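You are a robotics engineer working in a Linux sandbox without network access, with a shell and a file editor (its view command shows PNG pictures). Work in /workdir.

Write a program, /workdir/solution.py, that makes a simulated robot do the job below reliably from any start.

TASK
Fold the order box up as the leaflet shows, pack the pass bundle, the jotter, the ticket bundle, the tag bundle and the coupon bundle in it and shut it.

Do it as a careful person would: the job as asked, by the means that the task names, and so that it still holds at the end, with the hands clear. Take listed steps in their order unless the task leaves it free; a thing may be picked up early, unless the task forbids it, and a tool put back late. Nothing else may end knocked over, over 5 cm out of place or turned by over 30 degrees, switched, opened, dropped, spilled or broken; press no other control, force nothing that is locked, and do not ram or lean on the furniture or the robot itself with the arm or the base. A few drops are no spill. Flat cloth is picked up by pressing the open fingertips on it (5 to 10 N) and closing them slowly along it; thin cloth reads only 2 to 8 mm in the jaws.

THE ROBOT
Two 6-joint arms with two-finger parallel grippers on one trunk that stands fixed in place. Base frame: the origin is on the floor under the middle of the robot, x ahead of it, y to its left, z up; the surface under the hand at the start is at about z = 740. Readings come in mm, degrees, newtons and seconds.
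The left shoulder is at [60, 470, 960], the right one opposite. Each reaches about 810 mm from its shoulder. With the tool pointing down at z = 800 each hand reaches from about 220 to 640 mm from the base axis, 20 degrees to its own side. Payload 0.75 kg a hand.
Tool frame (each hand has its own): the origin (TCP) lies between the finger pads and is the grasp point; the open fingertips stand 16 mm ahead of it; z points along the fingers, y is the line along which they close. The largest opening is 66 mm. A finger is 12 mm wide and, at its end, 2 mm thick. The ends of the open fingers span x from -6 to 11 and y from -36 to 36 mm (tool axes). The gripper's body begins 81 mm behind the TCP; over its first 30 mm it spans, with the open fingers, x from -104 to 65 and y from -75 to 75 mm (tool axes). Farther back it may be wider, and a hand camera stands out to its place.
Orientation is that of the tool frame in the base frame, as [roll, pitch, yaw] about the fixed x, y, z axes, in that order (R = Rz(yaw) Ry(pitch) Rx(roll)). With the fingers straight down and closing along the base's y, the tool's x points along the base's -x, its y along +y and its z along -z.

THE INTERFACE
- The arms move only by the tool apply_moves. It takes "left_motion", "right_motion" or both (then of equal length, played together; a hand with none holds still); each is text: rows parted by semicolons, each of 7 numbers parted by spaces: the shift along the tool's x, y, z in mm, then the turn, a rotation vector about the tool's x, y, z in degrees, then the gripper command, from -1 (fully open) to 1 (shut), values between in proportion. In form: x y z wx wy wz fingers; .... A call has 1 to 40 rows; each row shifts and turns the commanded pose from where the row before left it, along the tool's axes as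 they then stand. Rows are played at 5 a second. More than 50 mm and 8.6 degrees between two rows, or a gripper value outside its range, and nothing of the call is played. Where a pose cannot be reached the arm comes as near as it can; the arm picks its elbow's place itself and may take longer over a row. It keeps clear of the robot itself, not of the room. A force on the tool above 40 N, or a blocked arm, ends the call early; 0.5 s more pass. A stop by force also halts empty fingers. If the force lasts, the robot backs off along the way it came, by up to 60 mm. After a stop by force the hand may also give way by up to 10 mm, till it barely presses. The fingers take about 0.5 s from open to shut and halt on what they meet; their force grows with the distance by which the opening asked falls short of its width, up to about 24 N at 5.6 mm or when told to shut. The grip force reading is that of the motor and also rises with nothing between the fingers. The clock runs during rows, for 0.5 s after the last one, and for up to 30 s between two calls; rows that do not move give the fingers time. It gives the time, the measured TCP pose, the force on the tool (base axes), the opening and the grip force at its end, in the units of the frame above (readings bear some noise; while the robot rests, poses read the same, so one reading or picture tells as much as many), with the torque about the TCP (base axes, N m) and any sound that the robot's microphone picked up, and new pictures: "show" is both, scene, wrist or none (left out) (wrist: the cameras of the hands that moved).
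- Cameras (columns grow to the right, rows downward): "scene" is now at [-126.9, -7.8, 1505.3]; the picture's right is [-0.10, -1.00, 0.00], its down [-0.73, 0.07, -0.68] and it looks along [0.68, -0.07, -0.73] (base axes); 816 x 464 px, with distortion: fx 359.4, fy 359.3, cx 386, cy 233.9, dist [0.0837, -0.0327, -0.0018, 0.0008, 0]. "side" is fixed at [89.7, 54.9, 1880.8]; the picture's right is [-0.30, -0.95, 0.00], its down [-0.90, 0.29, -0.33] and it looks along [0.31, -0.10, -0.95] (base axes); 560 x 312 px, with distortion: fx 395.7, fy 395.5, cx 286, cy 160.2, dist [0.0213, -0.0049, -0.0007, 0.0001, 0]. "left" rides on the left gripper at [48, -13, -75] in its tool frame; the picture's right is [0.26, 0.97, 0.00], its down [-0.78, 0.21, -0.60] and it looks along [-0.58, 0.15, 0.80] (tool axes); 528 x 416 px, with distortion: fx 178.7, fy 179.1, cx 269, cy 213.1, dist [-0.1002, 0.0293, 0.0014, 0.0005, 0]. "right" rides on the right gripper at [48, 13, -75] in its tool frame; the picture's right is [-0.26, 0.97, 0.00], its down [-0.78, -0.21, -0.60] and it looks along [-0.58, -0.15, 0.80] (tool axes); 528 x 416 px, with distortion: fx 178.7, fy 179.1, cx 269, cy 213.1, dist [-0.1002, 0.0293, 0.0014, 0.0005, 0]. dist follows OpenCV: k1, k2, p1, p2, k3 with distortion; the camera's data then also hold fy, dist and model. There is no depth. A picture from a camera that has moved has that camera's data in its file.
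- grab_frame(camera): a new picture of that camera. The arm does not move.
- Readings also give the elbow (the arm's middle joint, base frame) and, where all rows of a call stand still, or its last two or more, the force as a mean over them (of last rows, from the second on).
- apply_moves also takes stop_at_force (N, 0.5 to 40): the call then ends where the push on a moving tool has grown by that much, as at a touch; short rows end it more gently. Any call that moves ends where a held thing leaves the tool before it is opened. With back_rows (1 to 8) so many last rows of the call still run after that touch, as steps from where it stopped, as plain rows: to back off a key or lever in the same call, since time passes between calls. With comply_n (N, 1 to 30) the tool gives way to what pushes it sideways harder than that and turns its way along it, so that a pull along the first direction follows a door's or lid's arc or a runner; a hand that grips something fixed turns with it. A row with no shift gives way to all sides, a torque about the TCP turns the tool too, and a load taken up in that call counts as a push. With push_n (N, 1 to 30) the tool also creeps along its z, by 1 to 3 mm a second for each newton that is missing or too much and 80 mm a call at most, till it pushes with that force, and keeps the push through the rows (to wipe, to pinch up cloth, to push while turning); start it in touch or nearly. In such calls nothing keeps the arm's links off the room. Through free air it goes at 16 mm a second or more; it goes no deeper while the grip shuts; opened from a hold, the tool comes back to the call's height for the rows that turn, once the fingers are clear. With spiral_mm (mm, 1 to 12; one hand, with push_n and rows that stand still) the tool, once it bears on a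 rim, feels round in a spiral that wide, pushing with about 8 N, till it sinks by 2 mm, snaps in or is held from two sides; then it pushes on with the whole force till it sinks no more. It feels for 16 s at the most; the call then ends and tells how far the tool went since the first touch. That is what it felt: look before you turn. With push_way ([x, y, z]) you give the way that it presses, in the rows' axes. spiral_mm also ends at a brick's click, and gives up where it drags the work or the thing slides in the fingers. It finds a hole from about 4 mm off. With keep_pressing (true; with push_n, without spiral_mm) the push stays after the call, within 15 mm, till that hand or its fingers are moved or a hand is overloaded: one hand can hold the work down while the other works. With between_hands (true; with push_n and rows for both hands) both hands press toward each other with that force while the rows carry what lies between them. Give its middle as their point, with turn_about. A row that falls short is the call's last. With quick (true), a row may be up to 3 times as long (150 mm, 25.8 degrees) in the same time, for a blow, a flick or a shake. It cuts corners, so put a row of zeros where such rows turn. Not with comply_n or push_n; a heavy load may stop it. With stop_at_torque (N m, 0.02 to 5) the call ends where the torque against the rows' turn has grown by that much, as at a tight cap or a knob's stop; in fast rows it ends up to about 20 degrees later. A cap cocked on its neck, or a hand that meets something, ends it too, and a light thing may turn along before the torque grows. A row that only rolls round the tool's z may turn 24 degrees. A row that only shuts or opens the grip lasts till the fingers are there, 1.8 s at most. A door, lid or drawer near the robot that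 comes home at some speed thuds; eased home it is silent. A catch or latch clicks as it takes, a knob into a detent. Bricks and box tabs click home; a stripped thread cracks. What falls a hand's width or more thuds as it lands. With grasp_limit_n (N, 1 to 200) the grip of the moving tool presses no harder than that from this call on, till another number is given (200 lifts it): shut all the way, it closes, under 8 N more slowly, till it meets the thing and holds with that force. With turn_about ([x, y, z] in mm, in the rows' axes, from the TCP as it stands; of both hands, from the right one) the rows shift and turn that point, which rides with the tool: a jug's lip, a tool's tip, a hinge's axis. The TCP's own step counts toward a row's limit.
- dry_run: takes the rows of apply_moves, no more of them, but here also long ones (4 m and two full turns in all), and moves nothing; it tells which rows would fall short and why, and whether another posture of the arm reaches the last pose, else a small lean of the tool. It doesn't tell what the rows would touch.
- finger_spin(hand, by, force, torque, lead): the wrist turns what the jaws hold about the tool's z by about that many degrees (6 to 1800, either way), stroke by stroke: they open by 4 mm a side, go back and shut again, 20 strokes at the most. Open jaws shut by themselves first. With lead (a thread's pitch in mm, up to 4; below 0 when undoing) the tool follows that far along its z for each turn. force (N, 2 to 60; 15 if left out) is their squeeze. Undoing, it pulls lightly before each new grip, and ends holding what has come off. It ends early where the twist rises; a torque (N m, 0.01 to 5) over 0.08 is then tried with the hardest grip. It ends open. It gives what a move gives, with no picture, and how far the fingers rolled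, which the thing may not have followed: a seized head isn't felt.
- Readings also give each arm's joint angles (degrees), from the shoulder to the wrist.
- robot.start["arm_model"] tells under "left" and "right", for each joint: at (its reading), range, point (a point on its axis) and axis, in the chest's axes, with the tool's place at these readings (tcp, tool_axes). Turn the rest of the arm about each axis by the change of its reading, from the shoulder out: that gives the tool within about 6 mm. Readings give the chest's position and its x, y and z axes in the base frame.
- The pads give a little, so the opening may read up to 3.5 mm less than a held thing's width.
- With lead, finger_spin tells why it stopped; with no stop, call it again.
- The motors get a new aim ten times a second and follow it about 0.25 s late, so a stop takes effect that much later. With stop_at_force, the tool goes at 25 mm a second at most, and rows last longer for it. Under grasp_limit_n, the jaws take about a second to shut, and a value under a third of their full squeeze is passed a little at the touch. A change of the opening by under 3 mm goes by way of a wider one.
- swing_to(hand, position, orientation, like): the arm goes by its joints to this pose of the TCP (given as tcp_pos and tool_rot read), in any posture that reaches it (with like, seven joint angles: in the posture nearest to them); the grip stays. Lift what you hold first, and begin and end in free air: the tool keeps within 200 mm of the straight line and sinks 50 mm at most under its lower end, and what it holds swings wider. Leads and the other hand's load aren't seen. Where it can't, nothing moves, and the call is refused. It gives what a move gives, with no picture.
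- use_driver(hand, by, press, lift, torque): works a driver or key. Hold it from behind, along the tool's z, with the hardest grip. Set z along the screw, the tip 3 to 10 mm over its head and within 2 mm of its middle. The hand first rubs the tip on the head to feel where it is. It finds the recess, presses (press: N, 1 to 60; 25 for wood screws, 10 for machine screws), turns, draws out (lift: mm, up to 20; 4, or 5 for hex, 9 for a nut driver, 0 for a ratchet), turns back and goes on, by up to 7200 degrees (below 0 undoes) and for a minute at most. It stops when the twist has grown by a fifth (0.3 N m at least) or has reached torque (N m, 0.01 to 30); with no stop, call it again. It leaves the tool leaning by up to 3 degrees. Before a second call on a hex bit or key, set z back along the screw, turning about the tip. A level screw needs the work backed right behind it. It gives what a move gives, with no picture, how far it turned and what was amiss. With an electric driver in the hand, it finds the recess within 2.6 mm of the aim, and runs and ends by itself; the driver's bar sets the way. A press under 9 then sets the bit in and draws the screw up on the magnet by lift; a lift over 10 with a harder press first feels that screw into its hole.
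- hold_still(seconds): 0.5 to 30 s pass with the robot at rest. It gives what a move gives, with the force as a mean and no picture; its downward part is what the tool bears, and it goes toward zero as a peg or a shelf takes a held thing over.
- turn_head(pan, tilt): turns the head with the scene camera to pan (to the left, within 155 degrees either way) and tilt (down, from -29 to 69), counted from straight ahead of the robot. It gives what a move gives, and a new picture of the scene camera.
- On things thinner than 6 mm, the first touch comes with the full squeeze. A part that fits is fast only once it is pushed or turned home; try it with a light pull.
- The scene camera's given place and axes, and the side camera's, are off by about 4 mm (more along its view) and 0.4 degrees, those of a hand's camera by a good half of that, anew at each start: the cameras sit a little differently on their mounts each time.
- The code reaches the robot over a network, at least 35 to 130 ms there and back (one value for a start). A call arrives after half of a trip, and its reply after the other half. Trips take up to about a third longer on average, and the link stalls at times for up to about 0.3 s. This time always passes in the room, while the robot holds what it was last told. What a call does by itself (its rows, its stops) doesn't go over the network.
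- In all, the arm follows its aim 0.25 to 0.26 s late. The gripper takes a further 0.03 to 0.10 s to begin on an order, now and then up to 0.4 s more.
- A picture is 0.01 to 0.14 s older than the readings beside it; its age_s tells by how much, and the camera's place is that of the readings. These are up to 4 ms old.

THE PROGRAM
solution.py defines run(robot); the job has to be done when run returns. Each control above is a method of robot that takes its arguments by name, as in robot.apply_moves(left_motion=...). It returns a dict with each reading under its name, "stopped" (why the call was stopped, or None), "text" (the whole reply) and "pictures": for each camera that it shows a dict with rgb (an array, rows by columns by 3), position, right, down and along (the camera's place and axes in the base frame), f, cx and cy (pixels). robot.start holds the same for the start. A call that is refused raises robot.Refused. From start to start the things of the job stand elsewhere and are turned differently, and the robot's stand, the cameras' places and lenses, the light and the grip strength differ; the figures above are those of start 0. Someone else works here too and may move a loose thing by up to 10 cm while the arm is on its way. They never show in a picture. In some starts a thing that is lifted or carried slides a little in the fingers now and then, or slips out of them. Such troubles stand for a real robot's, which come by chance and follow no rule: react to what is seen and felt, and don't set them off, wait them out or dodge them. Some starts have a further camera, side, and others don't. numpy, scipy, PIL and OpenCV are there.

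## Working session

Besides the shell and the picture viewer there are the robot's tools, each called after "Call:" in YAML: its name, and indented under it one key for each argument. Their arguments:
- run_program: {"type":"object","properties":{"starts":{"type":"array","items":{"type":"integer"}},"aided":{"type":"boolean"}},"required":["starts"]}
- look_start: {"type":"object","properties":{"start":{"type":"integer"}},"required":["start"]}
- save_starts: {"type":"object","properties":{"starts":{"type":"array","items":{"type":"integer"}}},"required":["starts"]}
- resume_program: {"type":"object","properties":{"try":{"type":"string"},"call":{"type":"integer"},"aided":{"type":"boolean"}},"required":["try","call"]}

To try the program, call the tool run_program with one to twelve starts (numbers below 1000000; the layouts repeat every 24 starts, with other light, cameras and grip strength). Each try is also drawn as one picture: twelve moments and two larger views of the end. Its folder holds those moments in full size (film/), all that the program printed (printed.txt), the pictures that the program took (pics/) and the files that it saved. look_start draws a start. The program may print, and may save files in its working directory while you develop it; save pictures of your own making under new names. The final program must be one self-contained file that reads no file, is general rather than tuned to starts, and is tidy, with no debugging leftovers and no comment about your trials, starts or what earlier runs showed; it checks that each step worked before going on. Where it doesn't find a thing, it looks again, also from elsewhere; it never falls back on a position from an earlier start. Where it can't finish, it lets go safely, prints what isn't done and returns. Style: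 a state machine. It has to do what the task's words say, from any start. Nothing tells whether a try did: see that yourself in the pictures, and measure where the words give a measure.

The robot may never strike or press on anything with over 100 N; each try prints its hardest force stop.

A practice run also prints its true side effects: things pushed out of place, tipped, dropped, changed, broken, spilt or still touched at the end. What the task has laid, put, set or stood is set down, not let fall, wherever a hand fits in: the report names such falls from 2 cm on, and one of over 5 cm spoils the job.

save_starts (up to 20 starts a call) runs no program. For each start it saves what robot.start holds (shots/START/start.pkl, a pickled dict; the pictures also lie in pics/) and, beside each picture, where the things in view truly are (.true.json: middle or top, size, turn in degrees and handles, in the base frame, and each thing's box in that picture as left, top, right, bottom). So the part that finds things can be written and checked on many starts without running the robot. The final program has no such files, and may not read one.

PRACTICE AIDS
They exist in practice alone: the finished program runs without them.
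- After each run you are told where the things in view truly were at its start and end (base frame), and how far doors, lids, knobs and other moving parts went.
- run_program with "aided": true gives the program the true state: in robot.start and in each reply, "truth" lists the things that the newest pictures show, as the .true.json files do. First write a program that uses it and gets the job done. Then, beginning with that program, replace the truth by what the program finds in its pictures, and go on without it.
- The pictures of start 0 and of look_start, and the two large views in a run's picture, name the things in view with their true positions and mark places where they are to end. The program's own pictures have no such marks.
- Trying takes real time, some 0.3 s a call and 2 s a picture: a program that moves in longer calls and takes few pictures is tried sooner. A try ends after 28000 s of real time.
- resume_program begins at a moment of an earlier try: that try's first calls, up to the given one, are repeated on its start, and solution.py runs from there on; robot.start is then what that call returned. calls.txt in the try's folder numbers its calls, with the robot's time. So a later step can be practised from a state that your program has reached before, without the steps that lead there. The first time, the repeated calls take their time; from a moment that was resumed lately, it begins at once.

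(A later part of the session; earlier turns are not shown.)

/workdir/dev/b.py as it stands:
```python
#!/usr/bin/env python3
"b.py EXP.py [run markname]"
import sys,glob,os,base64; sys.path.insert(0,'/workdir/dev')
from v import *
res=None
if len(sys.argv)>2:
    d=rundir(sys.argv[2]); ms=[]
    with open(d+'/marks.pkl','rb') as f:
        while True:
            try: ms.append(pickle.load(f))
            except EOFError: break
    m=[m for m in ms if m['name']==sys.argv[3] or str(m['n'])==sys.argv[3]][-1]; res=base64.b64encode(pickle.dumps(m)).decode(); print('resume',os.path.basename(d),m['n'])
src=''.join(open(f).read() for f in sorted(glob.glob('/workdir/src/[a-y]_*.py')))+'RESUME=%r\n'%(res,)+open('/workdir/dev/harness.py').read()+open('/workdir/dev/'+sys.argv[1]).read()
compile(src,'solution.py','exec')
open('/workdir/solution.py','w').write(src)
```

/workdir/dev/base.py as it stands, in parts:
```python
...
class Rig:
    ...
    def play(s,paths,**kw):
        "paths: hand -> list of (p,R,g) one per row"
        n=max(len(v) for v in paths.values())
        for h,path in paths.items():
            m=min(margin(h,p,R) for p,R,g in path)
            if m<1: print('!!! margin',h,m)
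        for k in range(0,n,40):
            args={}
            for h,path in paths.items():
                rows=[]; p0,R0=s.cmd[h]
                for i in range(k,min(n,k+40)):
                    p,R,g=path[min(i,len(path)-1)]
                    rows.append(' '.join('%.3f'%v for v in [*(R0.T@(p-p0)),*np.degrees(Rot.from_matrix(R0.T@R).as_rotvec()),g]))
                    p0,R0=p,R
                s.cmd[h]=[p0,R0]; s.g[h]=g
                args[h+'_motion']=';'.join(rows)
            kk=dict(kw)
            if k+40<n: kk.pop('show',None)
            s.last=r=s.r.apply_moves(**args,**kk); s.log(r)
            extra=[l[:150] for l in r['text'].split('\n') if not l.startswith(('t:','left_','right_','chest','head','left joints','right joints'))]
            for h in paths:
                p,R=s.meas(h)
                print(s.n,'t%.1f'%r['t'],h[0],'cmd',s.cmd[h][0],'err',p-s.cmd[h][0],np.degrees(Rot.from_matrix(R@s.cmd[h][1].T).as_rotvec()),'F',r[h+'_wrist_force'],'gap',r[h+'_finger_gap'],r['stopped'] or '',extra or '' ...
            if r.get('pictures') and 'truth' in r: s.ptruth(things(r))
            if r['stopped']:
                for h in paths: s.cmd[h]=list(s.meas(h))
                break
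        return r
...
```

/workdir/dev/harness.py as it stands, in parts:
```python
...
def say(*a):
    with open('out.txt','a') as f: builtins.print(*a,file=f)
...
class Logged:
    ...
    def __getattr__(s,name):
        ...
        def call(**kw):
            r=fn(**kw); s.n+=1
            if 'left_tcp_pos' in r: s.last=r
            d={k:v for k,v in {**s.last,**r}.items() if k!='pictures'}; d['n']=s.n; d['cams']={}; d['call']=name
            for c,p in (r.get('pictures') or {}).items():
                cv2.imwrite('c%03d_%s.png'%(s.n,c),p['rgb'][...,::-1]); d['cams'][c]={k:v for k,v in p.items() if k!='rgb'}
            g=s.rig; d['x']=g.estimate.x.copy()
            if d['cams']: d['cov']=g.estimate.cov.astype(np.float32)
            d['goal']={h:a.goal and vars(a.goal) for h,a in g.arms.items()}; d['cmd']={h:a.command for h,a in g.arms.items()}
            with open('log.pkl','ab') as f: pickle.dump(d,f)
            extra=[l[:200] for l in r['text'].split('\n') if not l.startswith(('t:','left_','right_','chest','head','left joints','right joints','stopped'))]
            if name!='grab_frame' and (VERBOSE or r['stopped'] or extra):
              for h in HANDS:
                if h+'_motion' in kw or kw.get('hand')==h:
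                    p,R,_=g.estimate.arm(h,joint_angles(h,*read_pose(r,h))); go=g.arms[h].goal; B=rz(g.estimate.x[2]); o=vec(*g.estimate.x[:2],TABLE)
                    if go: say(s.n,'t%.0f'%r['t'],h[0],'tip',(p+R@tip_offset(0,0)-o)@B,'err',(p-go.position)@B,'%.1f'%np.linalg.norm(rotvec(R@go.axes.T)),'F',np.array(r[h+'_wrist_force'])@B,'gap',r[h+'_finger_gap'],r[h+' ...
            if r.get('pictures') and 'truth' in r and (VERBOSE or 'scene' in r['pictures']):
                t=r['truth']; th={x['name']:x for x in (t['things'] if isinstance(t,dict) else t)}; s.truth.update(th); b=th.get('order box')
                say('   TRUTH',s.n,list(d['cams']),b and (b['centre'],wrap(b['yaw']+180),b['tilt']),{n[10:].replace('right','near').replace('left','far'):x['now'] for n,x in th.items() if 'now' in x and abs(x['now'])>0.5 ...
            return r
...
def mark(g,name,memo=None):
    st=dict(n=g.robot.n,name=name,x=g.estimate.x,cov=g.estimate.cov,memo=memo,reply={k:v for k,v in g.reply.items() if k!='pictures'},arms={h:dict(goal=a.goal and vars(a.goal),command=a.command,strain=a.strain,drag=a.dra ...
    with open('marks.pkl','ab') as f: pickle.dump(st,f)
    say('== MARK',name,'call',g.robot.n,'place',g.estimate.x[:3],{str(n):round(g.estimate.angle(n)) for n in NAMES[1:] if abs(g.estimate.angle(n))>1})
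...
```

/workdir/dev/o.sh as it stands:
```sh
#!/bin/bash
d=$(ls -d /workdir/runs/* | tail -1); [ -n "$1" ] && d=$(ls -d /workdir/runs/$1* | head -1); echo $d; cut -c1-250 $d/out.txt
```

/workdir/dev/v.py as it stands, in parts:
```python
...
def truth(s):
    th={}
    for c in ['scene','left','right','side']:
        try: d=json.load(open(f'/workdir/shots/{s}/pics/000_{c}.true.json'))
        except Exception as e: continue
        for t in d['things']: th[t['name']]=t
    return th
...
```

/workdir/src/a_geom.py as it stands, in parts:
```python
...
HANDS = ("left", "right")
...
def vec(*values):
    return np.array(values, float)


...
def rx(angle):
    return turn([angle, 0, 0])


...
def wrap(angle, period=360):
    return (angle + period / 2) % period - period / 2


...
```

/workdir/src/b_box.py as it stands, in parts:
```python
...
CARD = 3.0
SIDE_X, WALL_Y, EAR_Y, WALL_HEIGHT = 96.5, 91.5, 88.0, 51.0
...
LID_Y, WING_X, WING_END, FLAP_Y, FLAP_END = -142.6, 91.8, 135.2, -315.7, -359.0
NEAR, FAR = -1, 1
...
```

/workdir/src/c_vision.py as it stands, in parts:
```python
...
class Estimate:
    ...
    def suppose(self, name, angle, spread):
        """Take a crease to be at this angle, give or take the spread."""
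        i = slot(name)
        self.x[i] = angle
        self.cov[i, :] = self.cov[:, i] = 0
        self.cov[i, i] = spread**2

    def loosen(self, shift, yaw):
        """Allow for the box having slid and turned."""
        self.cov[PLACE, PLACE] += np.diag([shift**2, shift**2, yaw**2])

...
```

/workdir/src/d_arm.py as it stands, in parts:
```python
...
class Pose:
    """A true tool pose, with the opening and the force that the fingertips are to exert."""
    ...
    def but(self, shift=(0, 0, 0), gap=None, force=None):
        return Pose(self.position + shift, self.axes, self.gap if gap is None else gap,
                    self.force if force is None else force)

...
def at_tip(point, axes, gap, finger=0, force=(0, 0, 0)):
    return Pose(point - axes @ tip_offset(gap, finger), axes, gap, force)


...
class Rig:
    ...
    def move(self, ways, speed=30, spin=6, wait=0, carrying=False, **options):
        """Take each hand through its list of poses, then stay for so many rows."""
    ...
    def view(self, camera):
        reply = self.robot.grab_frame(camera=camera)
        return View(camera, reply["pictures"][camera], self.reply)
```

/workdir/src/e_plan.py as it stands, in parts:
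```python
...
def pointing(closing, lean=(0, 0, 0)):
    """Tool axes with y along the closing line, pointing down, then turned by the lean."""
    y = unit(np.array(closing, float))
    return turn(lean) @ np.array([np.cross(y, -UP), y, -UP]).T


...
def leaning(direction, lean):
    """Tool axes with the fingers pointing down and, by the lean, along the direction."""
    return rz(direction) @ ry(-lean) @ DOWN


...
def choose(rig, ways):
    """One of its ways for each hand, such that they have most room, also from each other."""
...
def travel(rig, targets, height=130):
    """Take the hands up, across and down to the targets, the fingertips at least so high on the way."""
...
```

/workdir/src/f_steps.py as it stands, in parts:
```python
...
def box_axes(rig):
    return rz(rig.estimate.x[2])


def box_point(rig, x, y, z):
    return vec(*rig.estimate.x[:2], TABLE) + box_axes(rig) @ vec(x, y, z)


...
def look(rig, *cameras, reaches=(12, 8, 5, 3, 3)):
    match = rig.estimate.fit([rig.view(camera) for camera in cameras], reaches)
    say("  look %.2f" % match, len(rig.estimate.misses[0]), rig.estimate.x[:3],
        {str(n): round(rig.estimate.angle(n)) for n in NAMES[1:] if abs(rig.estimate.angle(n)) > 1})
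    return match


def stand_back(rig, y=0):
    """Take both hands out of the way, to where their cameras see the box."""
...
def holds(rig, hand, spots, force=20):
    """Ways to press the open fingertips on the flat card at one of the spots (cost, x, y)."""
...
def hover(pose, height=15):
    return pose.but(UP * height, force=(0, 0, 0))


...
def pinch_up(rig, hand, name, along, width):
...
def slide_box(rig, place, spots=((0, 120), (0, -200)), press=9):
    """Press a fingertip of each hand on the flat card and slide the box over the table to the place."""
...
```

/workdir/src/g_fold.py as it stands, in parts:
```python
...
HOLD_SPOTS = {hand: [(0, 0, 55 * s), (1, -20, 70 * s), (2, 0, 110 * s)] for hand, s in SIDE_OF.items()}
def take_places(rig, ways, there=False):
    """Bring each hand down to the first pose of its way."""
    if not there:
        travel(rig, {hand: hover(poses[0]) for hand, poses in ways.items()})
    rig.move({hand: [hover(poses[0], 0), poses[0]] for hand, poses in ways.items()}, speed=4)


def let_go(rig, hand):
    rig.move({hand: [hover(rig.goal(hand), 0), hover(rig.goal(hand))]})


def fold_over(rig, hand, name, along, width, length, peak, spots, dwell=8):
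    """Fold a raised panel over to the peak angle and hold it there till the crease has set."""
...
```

```bash
cd /workdir && dev/o.sh
```

```text
/workdir/runs/036_start2
  choose {'left': 20}
182 t358 l tip [ 1.2 88.4 69.3] err [1.  1.3 0.3] 0.7 F [ 0.7 -1.8  2.2] gap 60.5 0.0  
183 t360 l tip [ 0.4 88.5 55.3] err [0.4 1.5 1.3] 0.4 F [ 0.9  0.8 12.3] gap 60.5 0.0  ['heard: click, click']
   TRUTH 184 ['left'] ([400.0, 7.0, 741.0], 0.0, 0) {'wall top': 80.9, 'inner wall': 98.2, 'front wall': 89.9, 'far front ear': 89.9, 'near front ear': 89.9, 'far side': 88.8, 'near side': 88.8, 'near back ear': 81.4}
185 t361 l tip [ 0.1 89.  55.3] err [-0.   2.   1.3] 0.4 F [ 1.   0.5 16.9] gap 60.1 0.1  
   TRUTH 186 ['right'] ([400.0, 7.0, 742.0], 0.0, 0) {'wall top': 81.7, 'inner wall': 97.4, 'front wall': 89.5, 'near front ear': 89.6, 'far front ear': 89.6, 'near side': 88.8, 'far side': 88.8, 'near back ear': 81.4}
187 t362 l tip [ 0.1 89.3 55.1] err [-0.   2.3  1.1] 0.3 F [ 4.4 -2.8 23. ] gap 60.1 0.0  
   TRUTH 188 ['right'] ([400.0, 7.0, 742.0], 0.0, 0) {'wall top': 83.0, 'inner wall': 96.1, 'front wall': 89.5, 'near front ear': 89.6, 'far front ear': 89.6, 'near side': 88.8, 'far side': 88.8, 'near back ear': 81.4, 'back wall': -0.6}
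189 t364 l tip [-0.  89.7 54.4] err [-0.1  2.8  0.4] 0.3 F [ 5.9 -4.5 32.3] gap 60.1 0.0  
   TRUTH 190 ['right'] ([400.0, 8.0, 743.0], 0.0, 1) {'wall top': 89.3, 'inner wall': 89.9, 'front wall': 89.5, 'near front ear': 89.6, 'far front ear': 89.6, 'near side': 89.1, 'far side': 89.1, 'near back ear': 81.4, 'back wall': -1.2}
191 t365 l tip [-0.6 89.  66.5] err [-0.6  1.9 -2.5] 0.4 F [-0.6  0.8 -3. ] gap 60.5 0.2  
   TRUTH 192 ['right'] ([400.0, 8.0, 742.0], 0.0, 0) {'wall top': 89.9, 'inner wall': 89.3, 'front wall': 89.4, 'near front ear': 89.6, 'far front ear': 89.6, 'near side': 89.2, 'far side': 89.2, 'near back ear': 81.4}
193 t368 l tip [-48.  150.3 169.4] err [ 0.   1.3 -0.1] 0.6 F [ 4.8 -4.7  0.1] gap 64.5 0.0  
193 t368 r tip [ -48.6 -148.9  167.4] err [-1.   0.3 -2.1] 0.3 F [ 3.3  4.1 -0.5] gap 65.7 0.1  
   TRUTH 194 ['scene'] ([400.0, 8.0, 742.0], 0.0, 0) {'wall top': 89.9, 'near back ear': 81.4, 'near front ear': 89.6, 'front wall': 89.4, 'inner wall': 89.3, 'far back ear': 84.2, 'far front ear': 89.6}
   TRUTH 195 ['left'] ([400.0, 8.0, 742.0], 0.0, 0) {'wall top': 89.9, 'near back ear': 81.4, 'near front ear': 89.6, 'front wall': 89.4, 'inner wall': 89.3, 'far back ear': 84.2, 'far front ear': 89.6}
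   TRUTH 196 ['right'] ([400.0, 8.0, 742.0], 0.0, 0) {'wall top': 89.9, 'near back ear': 81.4, 'near front ear': 89.6, 'front wall': 89.4, 'inner wall': 89.3, 'far back ear': 84.2, 'far front ear': 89.6}
  look 0.95 719 [397.6   4.1   0.1] {'front': 90, 'top': 90, 'inner': 90, "('side', -1)": 89, "('ear', -1, 1)": 86, "('ear', -1, -1)": 74, "('side', 1)": 90, "('ear', 1, 1)": 85, "('ear', 1, -1)": 83}
== MARK seated call 196 place [397.6   4.1   0.1] {'front': 90, 'top': 90, 'inner': 90, "('side', -1)": 89, "('ear', -1, 1)": 86, "('ear', -1, -1)": 74, "('side', 1)": 90, "('ear', 1, 1)": 85, "('ear', 1, -1)": 83}
```

```bash
cd /workdir && cat > dev/e14.py <<'EOF'
VERBOSE=False
def experiment(g,st):
    global VERBOSE
    E=g.estimate
    slide_box(g,vec(415,30,0),spots=((0,50),(0,-200))); mark(g,'slid')
    for name,al,w,L in ((('wing',NEAR),-250,43.4,165),(('wing',FAR),-250,43.4,165),('flap',0,43.3,174)):
        pinch_up(g,'right',name,al,w); stand_back(g,-120); look(g,'scene','right')
        VERBOSE=True
        fold_over(g,'right',name,al,w,L,158,[(0,0,-160),(2,0,-150),(4,0,-125)]); VERBOSE=False
        stand_back(g,-120); look(g,'scene',*HANDS); mark(g,str(name))
    mark(g,'wings')
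EOF
python3 dev/b.py e14.py 36 seated
```

```text
resume 036_start2 196
```

Call:
resume_program:
  try: "036_start2"
  call: 196
  aided: true

```text
start 2: the program ran to its end; ended at 515 s after 66 calls; force stops 0; side effects: none; picture: runs/037_start2/film.png
truly, at the start (base frame, mm): order box middle [411.0, 80.0, 741.0], turned -172.0 degrees; pass bundle middle [373.0, 376.0, 748.0], turned -28.0 degrees; order box inside top [411.0, 78.0, 743.0], turned -172.0 degrees; jotter middle [561.0, 384.0, 748.0], turned 42.0 degrees; ticket bundle middle [626.0, -300.0, 748.0], turned -62.0 degrees; tag bundle middle [332.0, -444.0, 748.0], turned 96.0 degrees; coupon bundle middle [509.0, -386.0, 748.0], turned -136.0 degrees; order box right lid wing middle [332.0, -166.0, 741.0], turned to 0.0 degrees (shut 90.0, open 0.0); order box right front ear middle [274.0, 180.0, 741.0], turned to -0.0 degrees (shut 90.0, open 0.0); order box right back ear middle [306.0, -52.0, 741.0], turned to 0.0 degrees (shut 90.0, open 0.0); order box right side middle [289.0, 63.0, 741.0], turned to 0.0 degrees (shut 90.0, open 0.0); order box front wall middle [394.0, 196.0, 741.0], turned to -0.0 degrees (shut 90.0, open 0.0); order box lid middle [442.0, -147.0, 741.0], turned to 0.0 degrees (shut 90.0, open 0.0); order box wall top middle [390.0, 225.0, 741.0], turned to -0.0 degrees (shut 90.0, open 0.0); order box back wall middle [427.0, -36.0, 741.0], turned to -0.0 degrees (shut 90.0, open 0.0); order box inner wall middle [387.0, 253.0, 741.0], turned to -0.0 degrees (shut 90.0, open 0.0)
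truly, at the end (base frame, mm): order box middle [419.0, 40.0, 742.0], turned -180.0 degrees; pass bundle middle [373.0, 376.0, 748.0], turned -28.0 degrees; order box inside top [419.0, 38.0, 743.0], turned -180.0 degrees; jotter middle [561.0, 384.0, 748.0], turned 42.0 degrees; ticket bundle middle [626.0, -300.0, 748.0], turned -62.0 degrees; tag bundle middle [332.0, -444.0, 748.0], turned 96.0 degrees; coupon bundle middle [509.0, -386.0, 748.0], turned -136.0 degrees; order box wall top middle [418.0, 129.0, 793.0], turned to 89.8 degrees (shut 90.0, open 0.0); order box right lid wing middle [329.0, -193.0, 761.0], turned to 90.3 degrees (shut 90.0, open 0.0); order box inner wall middle [418.0, 125.0, 767.0], turned to 89.4 degrees (shut 90.0, open 0.0); order box right side middle [322.0, 39.0, 767.0], turned to 89.2 degrees (shut 90.0, open 0.0); order box front wall middle [418.0, 132.0, 767.0], turned to 89.4 degrees (shut 90.0, open 0.0); order box lid flap middle [421.0, -272.0, 762.0], turned to 98.2 degrees (shut 90.0, open 0.0); order box lid middle [421.0, -189.0, 741.0], turned to 0.0 degrees (shut 90.0, open 0.0); order box right back ear middle [351.0, -53.0, 767.0], turned to 81.1 degrees (shut 90.0, open 0.0); order box left side middle [516.0, 41.0, 767.0], turned to 89.2 degrees (shut 90.0, open 0.0)
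truly, parts that move: order box right lid wing turns from 90 (shut) to 0 (open) degrees: 0 at the start, 0 to 152.5 on the way, 90.3 at the end; order box right front ear turns from 90 (shut) to 0 (open) degrees: -0 at the start, -0 to 89.6 on the way, 89.6 at the end; order box right back ear turns from 90 (shut) to 0 (open) degrees: 0 at the start, 0 to 81.4 on the way, 81.1 at the end; order box right side turns from 90 (shut) to 0 (open) degrees: 0 at the start, 0 to 89.2 on the way, 89.2 at the end; order box front wall turns from 90 (shut) to 0 (open) degrees: -0 at the start, -0 to 89.9 on the way, 89.4 at the end; order box lid turns from 90 (shut) to 0 (open) degrees: 0 at the start, -0.2 to 1.1 on the way, 0 at the end; order box wall top turns from 90 (shut) to 0 (open) degrees: -0 at the start, -0 to 89.9 on the way, 89.8 at the end; order box back wall turns from 90 (shut) to 0 (open) degrees: -0 at the start, -1.4 to 0.1 on the way, -0 at the end
```

```bash
cd /workdir && dev/o.sh
```

```text
/workdir/runs/037_start2
  choose [ 7.5 18.  78.7]
   TRUTH 203 ['scene'] ([420.0, 40.0, 742.0], -1.0, 0) {'wall top': 89.9, 'near back ear': 81.3, 'front wall': 89.4, 'inner wall': 89.3, 'far back ear': 84.1, 'near side': 89.2}
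  look 0.96 749 [417.9  37.   -1.2] {'front': 90, 'top': 89, 'inner': 90, "('side', -1)": 89, "('ear', -1, 1)": 85, "('ear', -1, -1)": 73, "('side', 1)": 90, "('ear', 1, 1)": 85, "('ear', 1, -1)": 83}
== MARK slid call 205 place [417.9  37.   -1.2] {'front': 90, 'top': 89, 'inner': 90, "('side', -1)": 89, "('ear', -1, 1)": 85, "('ear', -1, -1)": 73, "('side', 1)": 90, "('ear', 1, 1)": 85, "('ear', 1, -1)": 83}
  choose {'right': 20}
   TRUTH 212 ['scene'] ([420.0, 41.0, 742.0], -1.0, 0) {'wall top': 89.9, 'near side': 89.2, 'inner wall': 89.3, 'front wall': 89.4, 'near lid wing': 5.9, 'near back ear': 81.2, 'far side': 89.2}
  look 0.97 489 [418.1  37.5  -1.4] {'front': 90, 'top': 89, 'inner': 90, "('side', -1)": 89, "('wing', -1)": 4, "('ear', -1, 1)": 85, "('ear', -1, -1)": 72, "('side', 1)": 90, "('ear', 1, 1)": 85, "('ear', 1, -1)": 83}
  choose [ 4.5 20.  28.6]
214 t398 l tip [  -2.2 -147.1   19.6] err [-2.3  2.8 -1.5] 0.4 F [-3.4  5.3  1.7] gap 56.1 0.1  
214 t398 r tip [-108.3 -251.8   17.2] err [-0.2 -1.8  0.7] 0.3 F [0.4 0.6 2. ] gap 64.0 0.1  
215 t400 l tip [  -1.3 -147.1    6.6] err [-1.3  2.9  0.6] 0.3 F [ 4.8 -6.5 21.1] gap 55.9 0.0  
215 t400 r tip [-108.5 -252.2    2.7] err [-0.4 -2.2  1.2] 0.2 F [-2.3 -3.6 12.1] gap 63.8 0.0  
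216 t409 r tip [ -26.8 -251.4   14.1] err [ 2.5 -1.4 -1. ] 0.4 F [-4.3 -1.7  5.3] gap 65.9 1.7  
217 t413 r tip [ -26.7 -251.4   13.9] err [ 2.6 -1.4 -1.2] 0.4 F [-3.5 -2.5  4.9] gap 65.9 1.2  
   TRUTH 218 ['right'] ([421.0, 44.0, 741.0], 1.0, 0) {'near lid wing': 152.5, 'near back ear': 81.2, 'far back ear': 84.1, 'near side': 89.2, 'far side': 89.2}
219 t417 r tip [ -79.4 -250.6   28.9] err [-0.2 -0.5 -0. ] 0.4 F [ 4.2  3.8 -2.7] gap 65.7 0.0  
220 t418 l tip [  -0.8 -147.7   18.6] err [-0.8  2.2 -2.4] 0.3 F [ 5.7 -9.3 -4.5] gap 56.1 0.0  
   TRUTH 222 ['scene'] ([421.0, 44.0, 742.0], 1.0, 0) {'wall top': 89.9, 'near lid wing': 90.4, 'near side': 89.2, 'inner wall': 89.3, 'front wall': 89.4, 'near back ear': 81.2, 'far side': 89.2}
  look 0.96 751 [418.9  40.8   0.9] {'front': 90, 'top': 89, 'inner': 90, "('side', -1)": 89, "('wing', -1)": 94, "('ear', -1, 1)": 85, "('ear', -1, -1)": 72, "('side', 1)": 90, "('ear', 1, 1)": 85, "('ear', 1, -1)": 83}
== MARK ('wing', -1) call 224 place [418.9  40.8   0.9] {'front': 90, 'top': 89, 'inner': 90, "('side', -1)": 89, "('wing', -1)": 94, "('ear', -1, 1)": 85, "('ear', -1, -1)": 72, "('side', 1)": 90, "('ear', 1, 1)": 85, "('ear', 1, -1)": 83}
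  choose {'right': 20}
   TRUTH 231 ['scene'] ([419.0, 43.0, 742.0], 1.0, 0) {'wall top': 89.9, 'near lid wing': 90.3, 'inner wall': 89.3, 'near side': 89.2, 'front wall': 89.4, 'near back ear': 81.2, 'far side': 89.2}
  look 0.97 540 [416.5  39.8   0.2] {'front': 90, 'top': 89, 'inner': 90, "('side', -1)": 89, "('wing', -1)": 95, "('ear', -1, 1)": 85, "('ear', -1, -1)": 71, "('side', 1)": 90, "('wing', 1)": 14, "('ear', 1, 1)": 85, "('ear', 1, -1)": 83}
  choose [ 6.3 17.5 27.4]
233 t444 l tip [  -1.4 -148.6   15.1] err [-1.4  1.3 -5.4] 0.5 F [0.  0.1 2.2] gap 55.6 0.1  
233 t444 r tip [ 107.2 -250.4   19.3] err [ 0.  -0.3  1.9] 0.4 F [ 0.9 -0.2  2.4] gap 64.0 0.1  
234 t446 l tip [   0.2 -149.7    6.3] err [0.1 0.3 0.7] 0.5 F [  6.9 -12.   21.2] gap 55.6 0.1  
234 t446 r tip [ 106.6 -250.3    3.7] err [-0.6 -0.3  1.3] 0.2 F [-0.2  0.5  4.4] gap 64.0 0.0  
235 t454 r tip [  24.  -251.    11.7] err [-5.1 -0.9 -3.4] 1.1 F [4.  1.6 2.9] gap 64.5 0.8  
236 t458 r tip [  23.1 -251.2   10.8] err [-5.9 -1.  -4.3] 1.2 F [4.4 1.1 3.2] gap 64.5 1.4  
   TRUTH 237 ['right'] ([419.0, 43.0, 741.0], 0.0, 0) {'far lid wing': 168.4, 'near back ear': 81.2, 'far back ear': 84.0, 'near lid wing': 90.3, 'near side': 89.2, 'far side': 89.2}
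238 t461 r tip [  74.8 -250.    30.5] err [-1.6  0.1  0.2] 0.3 F [-5.4 -2.7  1.5] gap 64.0 0.1  
239 t463 l tip [  -1.8 -149.3   16.8] err [-1.8  0.7 -3.7] 0.2 F [ 6.7 -9.5 -3.8] gap 55.6 0.0  
   TRUTH 241 ['scene'] ([419.0, 43.0, 742.0], 0.0, 0) {'wall top': 89.9, 'near side': 89.2, 'inner wall': 89.3, 'front wall': 89.4, 'near lid wing': 90.3, 'near back ear': 81.2, 'far side': 89.2}
  look 0.95 753 [416.7  39.6  -0.4] {'front': 90, 'top': 88, 'inner': 90, "('side', -1)": 89, "('wing', -1)": 96, "('ear', -1, 1)": 85, "('ear', -1, -1)": 70, "('side', 1)": 90, "('wing', 1)": 102, "('ear', 1, 1)": 85, "('ear', 1, -1)": 84}
== MARK ('wing', 1) call 243 place [416.7  39.6  -0.4] {'front': 90, 'top': 88, 'inner': 90, "('side', -1)": 89, "('wing', -1)": 96, "('ear', -1, 1)": 85, "('ear', -1, -1)": 70, "('side', 1)": 90, "('wing', 1)": 102, "('ear', 1, 1)": 85, "('ear', 1, 
  choose {'right': 20}
   TRUTH 250 ['scene'] ([419.0, 42.0, 742.0], 0.0, 0) {'wall top': 89.9, 'inner wall': 89.3, 'near side': 89.2, 'near lid wing': 90.3, 'front wall': 89.4, 'lid flap': 8.8, 'near back ear': 81.1, 'far side': 89.2}
  look 0.97 540 [416.6  38.3  -0.5] {'front': 90, 'top': 88, 'inner': 90, 'flap': 10, "('side', -1)": 89, "('wing', -1)": 97, "('ear', -1, 1)": 85, "('ear', -1, -1)": 70, "('side', 1)": 90, "('wing', 1)": 102, "('ear', 1, 1)": 85, "('ear', 1, -1)": 8
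  choose [ 2.8 17.5 26.5]
252 t491 l tip [  -2.  -123.6   18.5] err [-2.1  1.4 -2. ] 0.4 F [ 0.7 -1.3  1.6] gap 56.1 0.2  
252 t491 r tip [  -0.5 -331.2   18.5] err [-0.5  0.4  1.2] 0.3 F [1.1 1.  1.8] gap 65.9 0.1  
253 t493 l tip [  -1.7 -124.1    6.4] err [-1.7  0.9  0.9] 0.1 F [  6.4 -10.5  22.3] gap 56.1 0.2  
253 t493 r tip [  -0.4 -332.1    3.8] err [-0.4 -0.4  1.4] 0.2 F [-0.7 -0.8  5.8] gap 65.9 0.1  
254 t502 r tip [  -4.2 -249.6   13.2] err [-4.2  3.7 -1.9] 1.4 F [-1.5 -3.9  3.5] gap 65.9 0.0  
255 t506 r tip [  -4.2 -249.4   13. ] err [-4.2  3.9 -2.1] 1.3 F [-1.2 -2.4  3.4] gap 65.9 0.1  
   TRUTH 256 ['right'] ([419.0, 40.0, 741.0], 0.0, 0) {'lid flap': 164.9, 'near back ear': 81.1, 'far back ear': 84.0, 'near lid wing': 90.3, 'far lid wing': 99.9, 'near side': 89.2, 'far side': 89.2}
257 t509 r tip [  -0.9 -298.2   31. ] err [-0.9  0.1 -0. ] 0.2 F [ 3.9  3.3 -3.2] gap 65.9 0.1  
258 t511 l tip [  -1.3 -124.8   18.3] err [-1.4  0.3 -2.2] 0.5 F [  4.8 -10.1  -4. ] gap 56.1 0.0  
   TRUTH 260 ['scene'] ([419.0, 40.0, 742.0], 0.0, 0) {'wall top': 89.8, 'near front ear': 89.6, 'near lid wing': 90.3, 'inner wall': 89.4, 'near side': 89.2, 'front wall': 89.4, 'lid flap': 98.2, 'near back ear': 81.1}
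  look 0.95 777 [416.8  37.3  -0.1] {'front': 90, 'top': 88, 'inner': 90, 'flap': 98, "('side', -1)": 89, "('wing', -1)": 99, "('ear', -1, 1)": 85, "('ear', -1, -1)": 70, "('side', 1)": 90, "('wing', 1)": 102, "('ear', 1, 1)": 85, "('ear', 1, -1)": 8
== MARK flap call 262 place [416.8  37.3  -0.1] {'front': 90, 'top': 88, 'inner': 90, 'flap': 98, "('side', -1)": 89, "('wing', -1)": 99, "('ear', -1, 1)": 85, "('ear', -1, -1)": 70, "('side', 1)": 90, "('wing', 1)": 102, "('ear', 1, 1)": 85, "('ear'
== MARK wings call 262 place [416.8  37.3  -0.1] {'front': 90, 'top': 88, 'inner': 90, 'flap': 98, "('side', -1)": 89, "('wing', -1)": 99, "('ear', -1, 1)": 85, "('ear', -1, -1)": 70, "('side', 1)": 90, "('wing', 1)": 102, "('ear', 1, 1)": 85, "('ear
```

```bash
cd /workdir && cat > src/h_lid.py <<'EOF'


def lid_point(rig, back, lid, x, along, depth):
    """A point of the lid at these crease angles: so far from its hinge and so far off its inner face."""
    hinge = vec(x, -WALL_Y, CARD / 2) + rx(-back) @ vec(0, LID_Y + WALL_Y, 0)
    return box_point(rig, *(hinge + rx(-back - lid) @ vec(0, -along, depth)))


def lid_lifts(rig, top=75):
    """Ways to take a wing between the fingers and lift the lid by it."""
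    box = box_axes(rig)

    def way(side, flip, first, last):
        def pose(total, gap):
            tilt = first + (last - first) * total / top
            point = lid_point(rig, 0.6 * total, 0.4 * total, side * (WING_X - 1.5), 110, 28)
            axes = box @ rx(-tilt) @ pointing((flip, 0, 0))
            return Pose(point - axes @ vec(3, 0, 8), axes, gap)
        return [pose(0, 40), *[pose(total, 0) for total in np.linspace(0, top, 9)], pose(top / 2, 0), pose(top / 2, 30)]

    return [((top - last + first) / 3, way(side, flip, first, last)) for side in (NEAR, FAR) for flip in (1, -1)
            for first in (-25, -35) for last in (20, 30, 40)]
EOF
cat > dev/e15.py <<'EOF'
VERBOSE=True
def experiment(g,st):
    global VERBOSE
    E=g.estimate
    ways=choose(g,{'right':lid_lifts(g),'left':holds(g,'left',HOLD_SPOTS['left'])}); P=ways['right']
    travel(g,{'right':P[0].but(-P[0].axes[:,2]*40),'left':hover(ways['left'][0])})
    take_places(g,{'left':ways['left']},True)
    g.move({'right':P[:1]},speed=10); g.move({'right':P[1:2]},wait=2); g.view('right')
    g.move({'right':P[2:6]},speed=10); g.view('scene')
    g.move({'right':P[6:10]},speed=10,wait=20); g.view('scene'); g.view('left')
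    g.move({'right':P[6:9][::-1]+P[10:11]},speed=10); g.move({'right':P[-1:]},wait=1); g.view('scene')
    g.move({'right':[P[-1].but(-P[-1].axes[:,2]*50)]}); let_go(g,'left')
    E.suppose('back',15,8); E.suppose('lid',8,8); E.loosen(3,1.5)
    VERBOSE=False
    stand_back(g,-120); look(g,'scene',*HANDS,reaches=(24,16,10,5,3,3)); mark(g,'lifted')
EOF
python3 dev/b.py e15.py 37 wings
```

```text
resume 037_start2 262
```

Call:
resume_program:
  try: "037_start2"
  call: 262
  aided: true

```text
start 2: the program ran to its end; ended at 549 s after 19 calls; force stops 0; side effects: none; picture: runs/038_start2/film.png
truly, at the start (base frame, mm): order box middle [411.0, 80.0, 741.0], turned -172.0 degrees; pass bundle middle [373.0, 376.0, 748.0], turned -28.0 degrees; order box inside top [411.0, 78.0, 743.0], turned -172.0 degrees; jotter middle [561.0, 384.0, 748.0], turned 42.0 degrees; ticket bundle middle [626.0, -300.0, 748.0], turned -62.0 degrees; tag bundle middle [332.0, -444.0, 748.0], turned 96.0 degrees; coupon bundle middle [509.0, -386.0, 748.0], turned -136.0 degrees; order box right lid wing middle [332.0, -166.0, 741.0], turned to 0.0 degrees (shut 90.0, open 0.0); order box right front ear middle [274.0, 180.0, 741.0], turned to -0.0 degrees (shut 90.0, open 0.0); order box right back ear middle [306.0, -52.0, 741.0], turned to 0.0 degrees (shut 90.0, open 0.0); order box right side middle [289.0, 63.0, 741.0], turned to 0.0 degrees (shut 90.0, open 0.0); order box front wall middle [394.0, 196.0, 741.0], turned to -0.0 degrees (shut 90.0, open 0.0); order box lid middle [442.0, -147.0, 741.0], turned to 0.0 degrees (shut 90.0, open 0.0); order box wall top middle [390.0, 225.0, 741.0], turned to -0.0 degrees (shut 90.0, open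 0.0); order box back wall middle [427.0, -36.0, 741.0], turned to -0.0 degrees (shut 90.0, open 0.0); order box inner wall middle [387.0, 253.0, 741.0], turned to -0.0 degrees (shut 90.0, open 0.0)
truly, at the end (base frame, mm): order box middle [421.0, 44.0, 741.0], turned -180.0 degrees; pass bundle middle [373.0, 376.0, 748.0], turned -28.0 degrees; order box inside top [421.0, 42.0, 743.0], turned -180.0 degrees; jotter middle [561.0, 384.0, 748.0], turned 42.0 degrees; ticket bundle middle [626.0, -300.0, 748.0], turned -62.0 degrees; tag bundle middle [332.0, -444.0, 748.0], turned 96.0 degrees; coupon bundle middle [509.0, -386.0, 748.0], turned -136.0 degrees; order box lid flap middle [421.0, -250.0, 829.0], turned to 98.1 degrees (shut 90.0, open 0.0); order box right lid wing middle [329.0, -175.0, 801.0], turned to 89.2 degrees (shut 90.0, open 0.0); order box wall top middle [421.0, 132.0, 793.0], turned to 88.8 degrees (shut 90.0, open 0.0); order box lid middle [421.0, -179.0, 781.0], turned to 9.0 degrees (shut 90.0, open 0.0); order box right side middle [324.0, 44.0, 767.0], turned to 89.1 degrees (shut 90.0, open 0.0); order box inner wall middle [421.0, 129.0, 768.0], turned to 90.4 degrees (shut 90.0, open 0.0); order box front wall middle [421.0, 136.0, 767.0], turned to 89.4 degrees (shut 90.0, open 0.0); order box left lid wing middle [509.0, -176.0, 801.0], turned to 99.9 degrees (shut 90.0, open 0.0); order box right back ear middle [352.0, -49.0, 767.0], turned to 81.6 degrees (shut 90.0, open 0.0)
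truly, parts that move: order box right lid wing turns from 90 (shut) to 0 (open) degrees: 0 at the start, 0 to 152.5 on the way, 89.2 at the end; order box right front ear turns from 90 (shut) to 0 (open) degrees: -0 at the start, -0 to -0 on the way, -0 at the end; order box right back ear turns from 90 (shut) to 0 (open) degrees: 0 at the start, 0 to 85.1 on the way, 81.6 at the end; order box right side turns from 90 (shut) to 0 (open) degrees: 0 at the start, 0 to 89.2 on the way, 89.1 at the end; order box front wall turns from 90 (shut) to 0 (open) degrees: -0 at the start, -0 to 90.4 on the way, 89.4 at the end; order box lid turns from 90 (shut) to 0 (open) degrees: 0 at the start, 0 to 28.7 on the way, 9 at the end; order box wall top turns from 90 (shut) to 0 (open) degrees: -0 at the start, -0 to 89.9 on the way, 88.8 at the end; order box back wall turns from 90 (shut) to 0 (open) degrees: -0 at the start, -1.4 to -0 on the way, -0 at the end
```

```bash
cd /workdir && dev/o.sh
```

```text
/workdir/runs/038_start2
  choose [ 15.3  16.7 108.5]
263 t521 l tip [  1.  116.4  19.5] err [ 1.   6.4 -0.2] 0.4 F [ 0.2 -1.   2. ] gap 56.1 0.0  
263 t521 r tip [ -92.4 -271.2   56.7] err [-2.1 -0.2  1. ] 0.2 F [-0.2  0.1  2.1] gap 39.9 0.2  
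264 t523 l tip [ -0.2 117.6   3.4] err [-0.2  7.4 -1.3] 0.6 F [ 2.8  0.1 23.9] gap 55.9 0.0  
265 t524 r tip [ -93.1 -248.8   23.5] err [-2.8 -0.7  0.7] 0.5 F [-2.9 -2.   2.2] gap 39.9 0.0  
266 t526 r tip [ -92.5 -248.4   23.2] err [-2.1 -0.3  0.3] 0.5 F [-2.9 -1.2  1.6] gap 1.9 33.1  
   TRUTH 267 ['right'] ([419.0, 40.0, 742.0], 0.0, 0) {'front wall': 89.4, 'near lid wing': 89.7, 'inner wall': 89.4, 'wall top': 89.8, 'lid flap': 98.2, 'near side': 89.2, 'far side': 89.2, 'near back ear': 81.1}
268 t529 r tip [ -90.4 -209.7  102.4] err [-0.1 -1.1  0.1] 0.2 F [-2.9 -4.6 -0.7] gap 1.9 32.5  
   TRUTH 269 ['scene'] ([423.0, 49.0, 748.0], 0.0, 4) {'front wall': 89.4, 'inner wall': 89.4, 'near lid wing': 89.8, 'wall top': 89.8, 'lid': 15.3, 'lid flap': 98.2, 'near side': 89.2, 'far side': 89.2, 'near back ear': 81.1}
270 t536 r tip [ -87.6 -136.9  143.8] err [ 2.8 -3.6 -0.5] 1.0 F [-4.4 -8.8 -0.3] gap 1.9 32.9  
   TRUTH 271 ['scene'] ([423.0, 52.0, 743.0], 0.0, 1) {'front wall': 90.4, 'inner wall': 90.3, 'near lid wing': 90.5, 'wall top': 88.9, 'lid': 28.7, 'lid flap': 98.1, 'near back ear': 85.1, 'near side': 89.1, 'far side': 89.2}
   TRUTH 272 ['left'] ([423.0, 52.0, 743.0], 0.0, 1) {'front wall': 90.4, 'inner wall': 90.3, 'near lid wing': 90.5, 'wall top': 88.9, 'lid': 28.7, 'lid flap': 98.1, 'near back ear': 85.1, 'near side': 89.1, 'far side': 89.2}
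273 t539 r tip [ -90.4 -208.7  101.6] err [-0.1  0.  -0.6] 0.5 F [ 3.6  4.1 -2.8] gap 1.9 32.7  
274 t540 r tip [ -91.2 -208.5  101.8] err [-0.9  0.1 -0.5] 0.3 F [ 4.1  4.8 -1.9] gap 29.8 0.1  
   TRUTH 275 ['scene'] ([421.0, 44.0, 741.0], 0.0, 0) {'front wall': 89.4, 'inner wall': 90.4, 'wall top': 88.8, 'near lid wing': 89.2, 'lid': 9.0, 'lid flap': 98.1, 'near side': 89.1, 'far side': 89.2, 'near back ear': 81.6}
276 t541 r tip [ -89.6 -211.3  151.8] err [ 0.7 -0.5 -0.4] 0.2 F [-0.3  0.3 -3.2] gap 29.8 0.0  
277 t543 l tip [  1.  113.8  17.2] err [ 1.1  3.7 -2.5] 0.4 F [ 0.1  1.4 -3.6] gap 56.1 0.1  
   TRUTH 279 ['scene'] ([421.0, 44.0, 741.0], 0.0, 0) {'lid flap': 98.1, 'near lid wing': 89.2, 'wall top': 88.8, 'lid': 9.0, 'near side': 89.1, 'inner wall': 90.4, 'front wall': 89.4, 'far lid wing': 99.9, 'near back ear': 81.6}
  look 0.90 789 [418.4  40.3  -0.5] {'front': 90, 'top': 88, 'inner': 90, 'back': 10, 'lid': 11, 'flap': 99, "('side', -1)": 89, "('wing', -1)": 99, "('ear', -1, 1)": 85, "('ear', -1, -1)": 69, "('side', 1)": 90, "('wing', 1)": 102, "('ear', 1, 1)": 
== MARK lifted call 281 place [418.4  40.3  -0.5] {'front': 90, 'top': 88, 'inner': 90, 'back': 10, 'lid': 11, 'flap': 99, "('side', -1)": 89, "('wing', -1)": 99, "('ear', -1, 1)": 85, "('ear', -1, -1)": 69, "('side', 1)": 90, "('wing', 1)": 102, "('
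```

```bash
cd /workdir && cat >> dev/harness.py <<'EOF'
def probe(g,cams=('scene','left','right'),tag=''):
    global VERBOSE
    v,VERBOSE=VERBOSE,None; g.robot.truth.clear()
    for c in cams: g.view(c)
    VERBOSE=v; th=g.robot.truth; b=th.get('order box')
    say('   PROBE',tag,g.robot.n,b and (b['centre'],wrap(b['yaw']+180),b['tilt']),{n[10:].replace('right','near').replace('left','far').replace('lid ',''):x['now'] for n,x in sorted(th.items()) if 'now' in x and abs(x['now']-89.5)>1 and abs(x['now'])>0.5})
EOF
python3 - <<'EOF'
s=open('/workdir/dev/harness.py').read()
s=s.replace("""            if r.get('pictures') and 'truth' in r and (VERBOSE or 'scene' in r['pictures']):
                t=r['truth']; th={x['name']:x for x in (t['things'] if isinstance(t,dict) else t)}; s.truth.update(th); b=th.get('order box')
                say(""","""            if r.get('pictures') and 'truth' in r:
                t=r['truth']; th={x['name']:x for x in (t['things'] if isinstance(t,dict) else t)}; s.truth.update(th); b=th.get('order box')
                if VERBOSE or (VERBOSE is not None and 'scene' in r['pictures']): say(""")
open('/workdir/dev/harness.py','w').write(s)
EOF
cat >> src/h_lid.py <<'EOF'


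def lid_pushes(rig, start):
    """Ways to get the fingertips behind the raised lid and push it over onto the box."""
    box = box_axes(rig)

    def way(swivel, last):
        poses = []
        for total in (start - 10, 45, 60, 75, 90, 105, 120, 135, 150, 160, 170, 175, 180):
            back = min(0.6 * total, 90)
            lean = np.interp(total, (75, 150), (50, last))
            axes = box @ leaning(90 - swivel * total / 180, lean)
            point = lid_point(rig, back, total - back, 0, np.interp(total, (45, 120), (150, 115)), -CARD / 2)
            poses.append(at_tip(point, axes, 50))
        return [poses[0].but(box @ vec(0, -45, 0))] + poses

    return [(last / 10, way(swivel, last)) for swivel in (0, 20, 35) for last in (10, 20, 30)]


def braces(rig):
    """Ways to stand the left hand's fingertips against the front wall from outside."""
    box = box_axes(rig)
    return [(lean / 10, [at_tip(box_point(rig, 0, WALL_Y + 7, 20), box @ leaning(-90, lean), 56)]) for lean in (30, 40, 50)]
EOF
cat > dev/e16.py <<'EOF'
VERBOSE=True
def experiment(g,st):
    global VERBOSE
    E=g.estimate
    ways=choose(g,{'right':lid_pushes(g,20),'left':braces(g)}); P=ways['right']; B=ways['left'][0]
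    travel(g,{'right':P[0],'left':B.but((0,15,0))},150)
    g.move({'left':[B],'right':P[1:2]},speed=10)
    g.move({'right':P[2:6]},speed=10); probe(g,tag='90')
    for k,t in ((6,105),(7,120),(8,135),(9,150),(10,160),(11,170),(12,175),(13,180)):
        g.move({'right':P[k:k+1]},speed=6); probe(g,tag=t)
    g.move({'right':[P[-1].but(force=(0,0,-10))]},wait=25); probe(g,tag='pressed')
    g.move({'right':[hover(P[-1],0),hover(P[-1],60)]},speed=5,wait=10); probe(g,tag='free')
    mark(g,'shut')
EOF
python3 dev/b.py e16.py 38 lifted
```

```text
resume 038_start2 281
```

Call:
resume_program:
  try: "038_start2"
  call: 281
  aided: true

```text
start 2: the program ran to its end; ended at 568 s after 19 calls; force stops 1, the hardest at 40 N; side effects: order box is still touched; order box front is still touched; order box lid is still touched; picture: runs/039_start2/film.png
truly, at the start (base frame, mm): order box middle [411.0, 80.0, 741.0], turned -172.0 degrees; pass bundle middle [373.0, 376.0, 748.0], turned -28.0 degrees; order box inside top [411.0, 78.0, 743.0], turned -172.0 degrees; jotter middle [561.0, 384.0, 748.0], turned 42.0 degrees; ticket bundle middle [626.0, -300.0, 748.0], turned -62.0 degrees; tag bundle middle [332.0, -444.0, 748.0], turned 96.0 degrees; coupon bundle middle [509.0, -386.0, 748.0], turned -136.0 degrees; order box right lid wing middle [332.0, -166.0, 741.0], turned to 0.0 degrees (shut 90.0, open 0.0); order box right front ear middle [274.0, 180.0, 741.0], turned to -0.0 degrees (shut 90.0, open 0.0); order box right back ear middle [306.0, -52.0, 741.0], turned to 0.0 degrees (shut 90.0, open 0.0); order box right side middle [289.0, 63.0, 741.0], turned to 0.0 degrees (shut 90.0, open 0.0); order box front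 wall middle [394.0, 196.0, 741.0], turned to -0.0 degrees (shut 90.0, open 0.0); order box lid middle [442.0, -147.0, 741.0], turned to 0.0 degrees (shut 90.0, open 0.0); order box wall top middle [390.0, 225.0, 741.0], turned to -0.0 degrees (shut 90.0, open 0.0); order box back wall middle [427.0, -36.0, 741.0], turned to -0.0 degrees (shut 90.0, open 0.0); order box inner wall middle [387.0, 253.0, 741.0], turned to -0.0 degrees (shut 90.0, open 0.0)
truly, at the end (base frame, mm): order box middle [443.0, 87.0, 825.0], turned -178.0 degrees; pass bundle middle [373.0, 376.0, 748.0], turned -28.0 degrees; order box inside top [443.0, 87.0, 827.0], turned -178.0 degrees; jotter middle [561.0, 384.0, 748.0], turned 42.0 degrees; ticket bundle middle [626.0, -300.0, 748.0], turned -62.0 degrees; tag bundle middle [332.0, -444.0, 748.0], turned 96.0 degrees; coupon bundle middle [509.0, -386.0, 748.0], turned -136.0 degrees; order box wall top middle [439.0, 169.0, 765.0], turned to 86.6 degrees (shut 90.0, open 0.0); order box back wall middle [445.0, 51.0, 934.0], turned to 26.0 degrees (shut 90.0, open 0.0); order box front wall middle [440.0, 147.0, 751.0], turned to 89.8 degrees (shut 90.0, open 0.0); order box inner wall middle [440.0, 145.0, 758.0], turned to 92.6 degrees (shut 90.0, open 0.0); order box right back ear middle [375.0, 70.0, 919.0], turned to 82.6 degrees (shut 90.0, open 0.0); order box left back ear middle [512.0, 77.0, 918.0], turned to 85.3 degrees (shut 90.0, open 0.0); order box lid middle [444.0, 67.0, 1045.0], turned to 8.0 degrees (shut 90.0, open 0.0); order box right side middle [345.0, 106.0, 835.0], turned to 89.1 degrees (shut 90.0, open 0.0); order box left side middle [539.0, 114.0, 835.0], turned to 89.2 degrees (shut 90.0, open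 0.0)
truly, parts that move: order box right lid wing turns from 90 (shut) to 0 (open) degrees: 0 at the start, 0 to 90.5 on the way, 89.2 at the end; order box right front ear turns from 90 (shut) to 0 (open) degrees: -0 at the start, -0 to -0 on the way, -0 at the end; order box right back ear turns from 90 (shut) to 0 (open) degrees: 0 at the start, 0 to 86.6 on the way, 82.6 at the end; order box right side turns from 90 (shut) to 0 (open) degrees: 0 at the start, 0 to 89.2 on the way, 89.1 at the end; order box front wall turns from 90 (shut) to 0 (open) degrees: -0 at the start, -0 to 90.5 on the way, 89.8 at the end; order box lid turns from 90 (shut) to 0 (open) degrees: 0 at the start, -3.2 to 28.7 on the way, 8 at the end; order box wall top turns from 90 (shut) to 0 (open) degrees: -0 at the start, -0 to 89.8 on the way, 86.6 at the end; order box back wall turns from 90 (shut) to 0 (open) degrees: -0 at the start, -0 to 52.2 on the way, 26 at the end
```

```bash
cd /workdir && dev/o.sh
```

```text
/workdir/runs/039_start2
  choose [16.  17.  30.8]
282 t552 l tip [ -0.8 116.2  17.6] err [-0.5  2.6 -2.3] 0.6 F [-4.3  1.3  2.8] gap 56.1 0.0  
282 t552 r tip [  -1.7 -336.7   33.5] err [-1.7 -1.3  2.2] 0.5 F [-3.6 -0.8  2.6] gap 49.8 0.2  
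283 t554 l tip [ -0.5 101.1  16.9] err [-0.5  2.5 -3. ] 0.4 F [-3.9  3.   0.8] gap 56.1 0.0  
283 t554 r tip [  -1.7 -290.5   30.6] err [-1.6 -0.2 -0.8] 0.3 F [-2.9 -1.1  2.2] gap 49.8 0.1  
284 t559 r tip [  -0.1 -125.1  171.6] err [-0.  -2.  -0.2] 0.3 F [-4.  -3.5  0.3] gap 49.8 0.0  
   PROBE 90 287 ([422.0, 43.0, 789.0], 0.0, 31) {'back wall': 24.4, 'far back ear': 84.5, 'far wing': 99.8, 'lid': 15.9, 'near back ear': 82.1}
288 t562 r tip [ 11.2 -96.4 165.4] err [ 10.9 -11.7   0.2] 1.2 F [-4.3 -9.4  3.3] gap 49.8 0.1  
   PROBE 105 291 ([428.0, 50.0, 784.0], 0.0, 28) {'back wall': 52.2, 'inner wall': 90.8, 'far back ear': 86.6, 'far wing': 99.8, 'lid': -3.2, 'near back ear': 86.6, 'wall top': 88.4}
292 t564 r tip [  1.1 -52.7 149.6] err [ 1.  -1.7 -0.9] 0.2 F [-4.7 -4.8  0.6] gap 49.8 0.0  
   PROBE 120 295 ([424.0, 50.0, 816.0], 0.0, 54) {'back wall': 32.8, 'inner wall': 92.1, 'far back ear': 85.3, 'lid': 10.2, 'near back ear': 84.1, 'wall top': 87.1}
296 t566 r tip [ 16.7 -29.9 151.2] err [ 16.3 -10.9  16.7] 2.2 F [ -7.7 -15.8  15.7] gap 50.4 2.2  
   PROBE 135 299 ([438.0, 69.0, 818.0], 2.0, 58) {'back wall': 32.5, 'inner wall': 92.3, 'far back ear': 85.3, 'lid': 10.4, 'near back ear': 84.1, 'wall top': 86.9}
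300 t568 r tip [ 22.2  -1.2 165.1] err [21.5 -9.7 53.2] 5.4 F [3.1 3.6 4.8] gap 51.2 1.1 stopped in row 6 (right hand): the force on the tool passed its limit  ['stops so far: 1, the hardest at 40 N']
Traceback (most recent call last):
  File "solution.py", line 1087, in run
    try: experiment(g,st)
         ~~~~~~~~~~^^^^^^
  File "solution.py", line 1109, in experiment
    g.move({'right':P[k:k+1]},speed=6); probe(g,tag=t)
    ~~~~~~^^^^^^^^^^^^^^^^^^^^^^^^^^^^
  File "solution.py", line 634, in move
    raise Stopped(stop)
<run_path>.Stopped: stopped in row 6 (right hand): the force on the tool passed its limit at 40 N (the readings are from after the stop); the commanded pose is now the measured one
```

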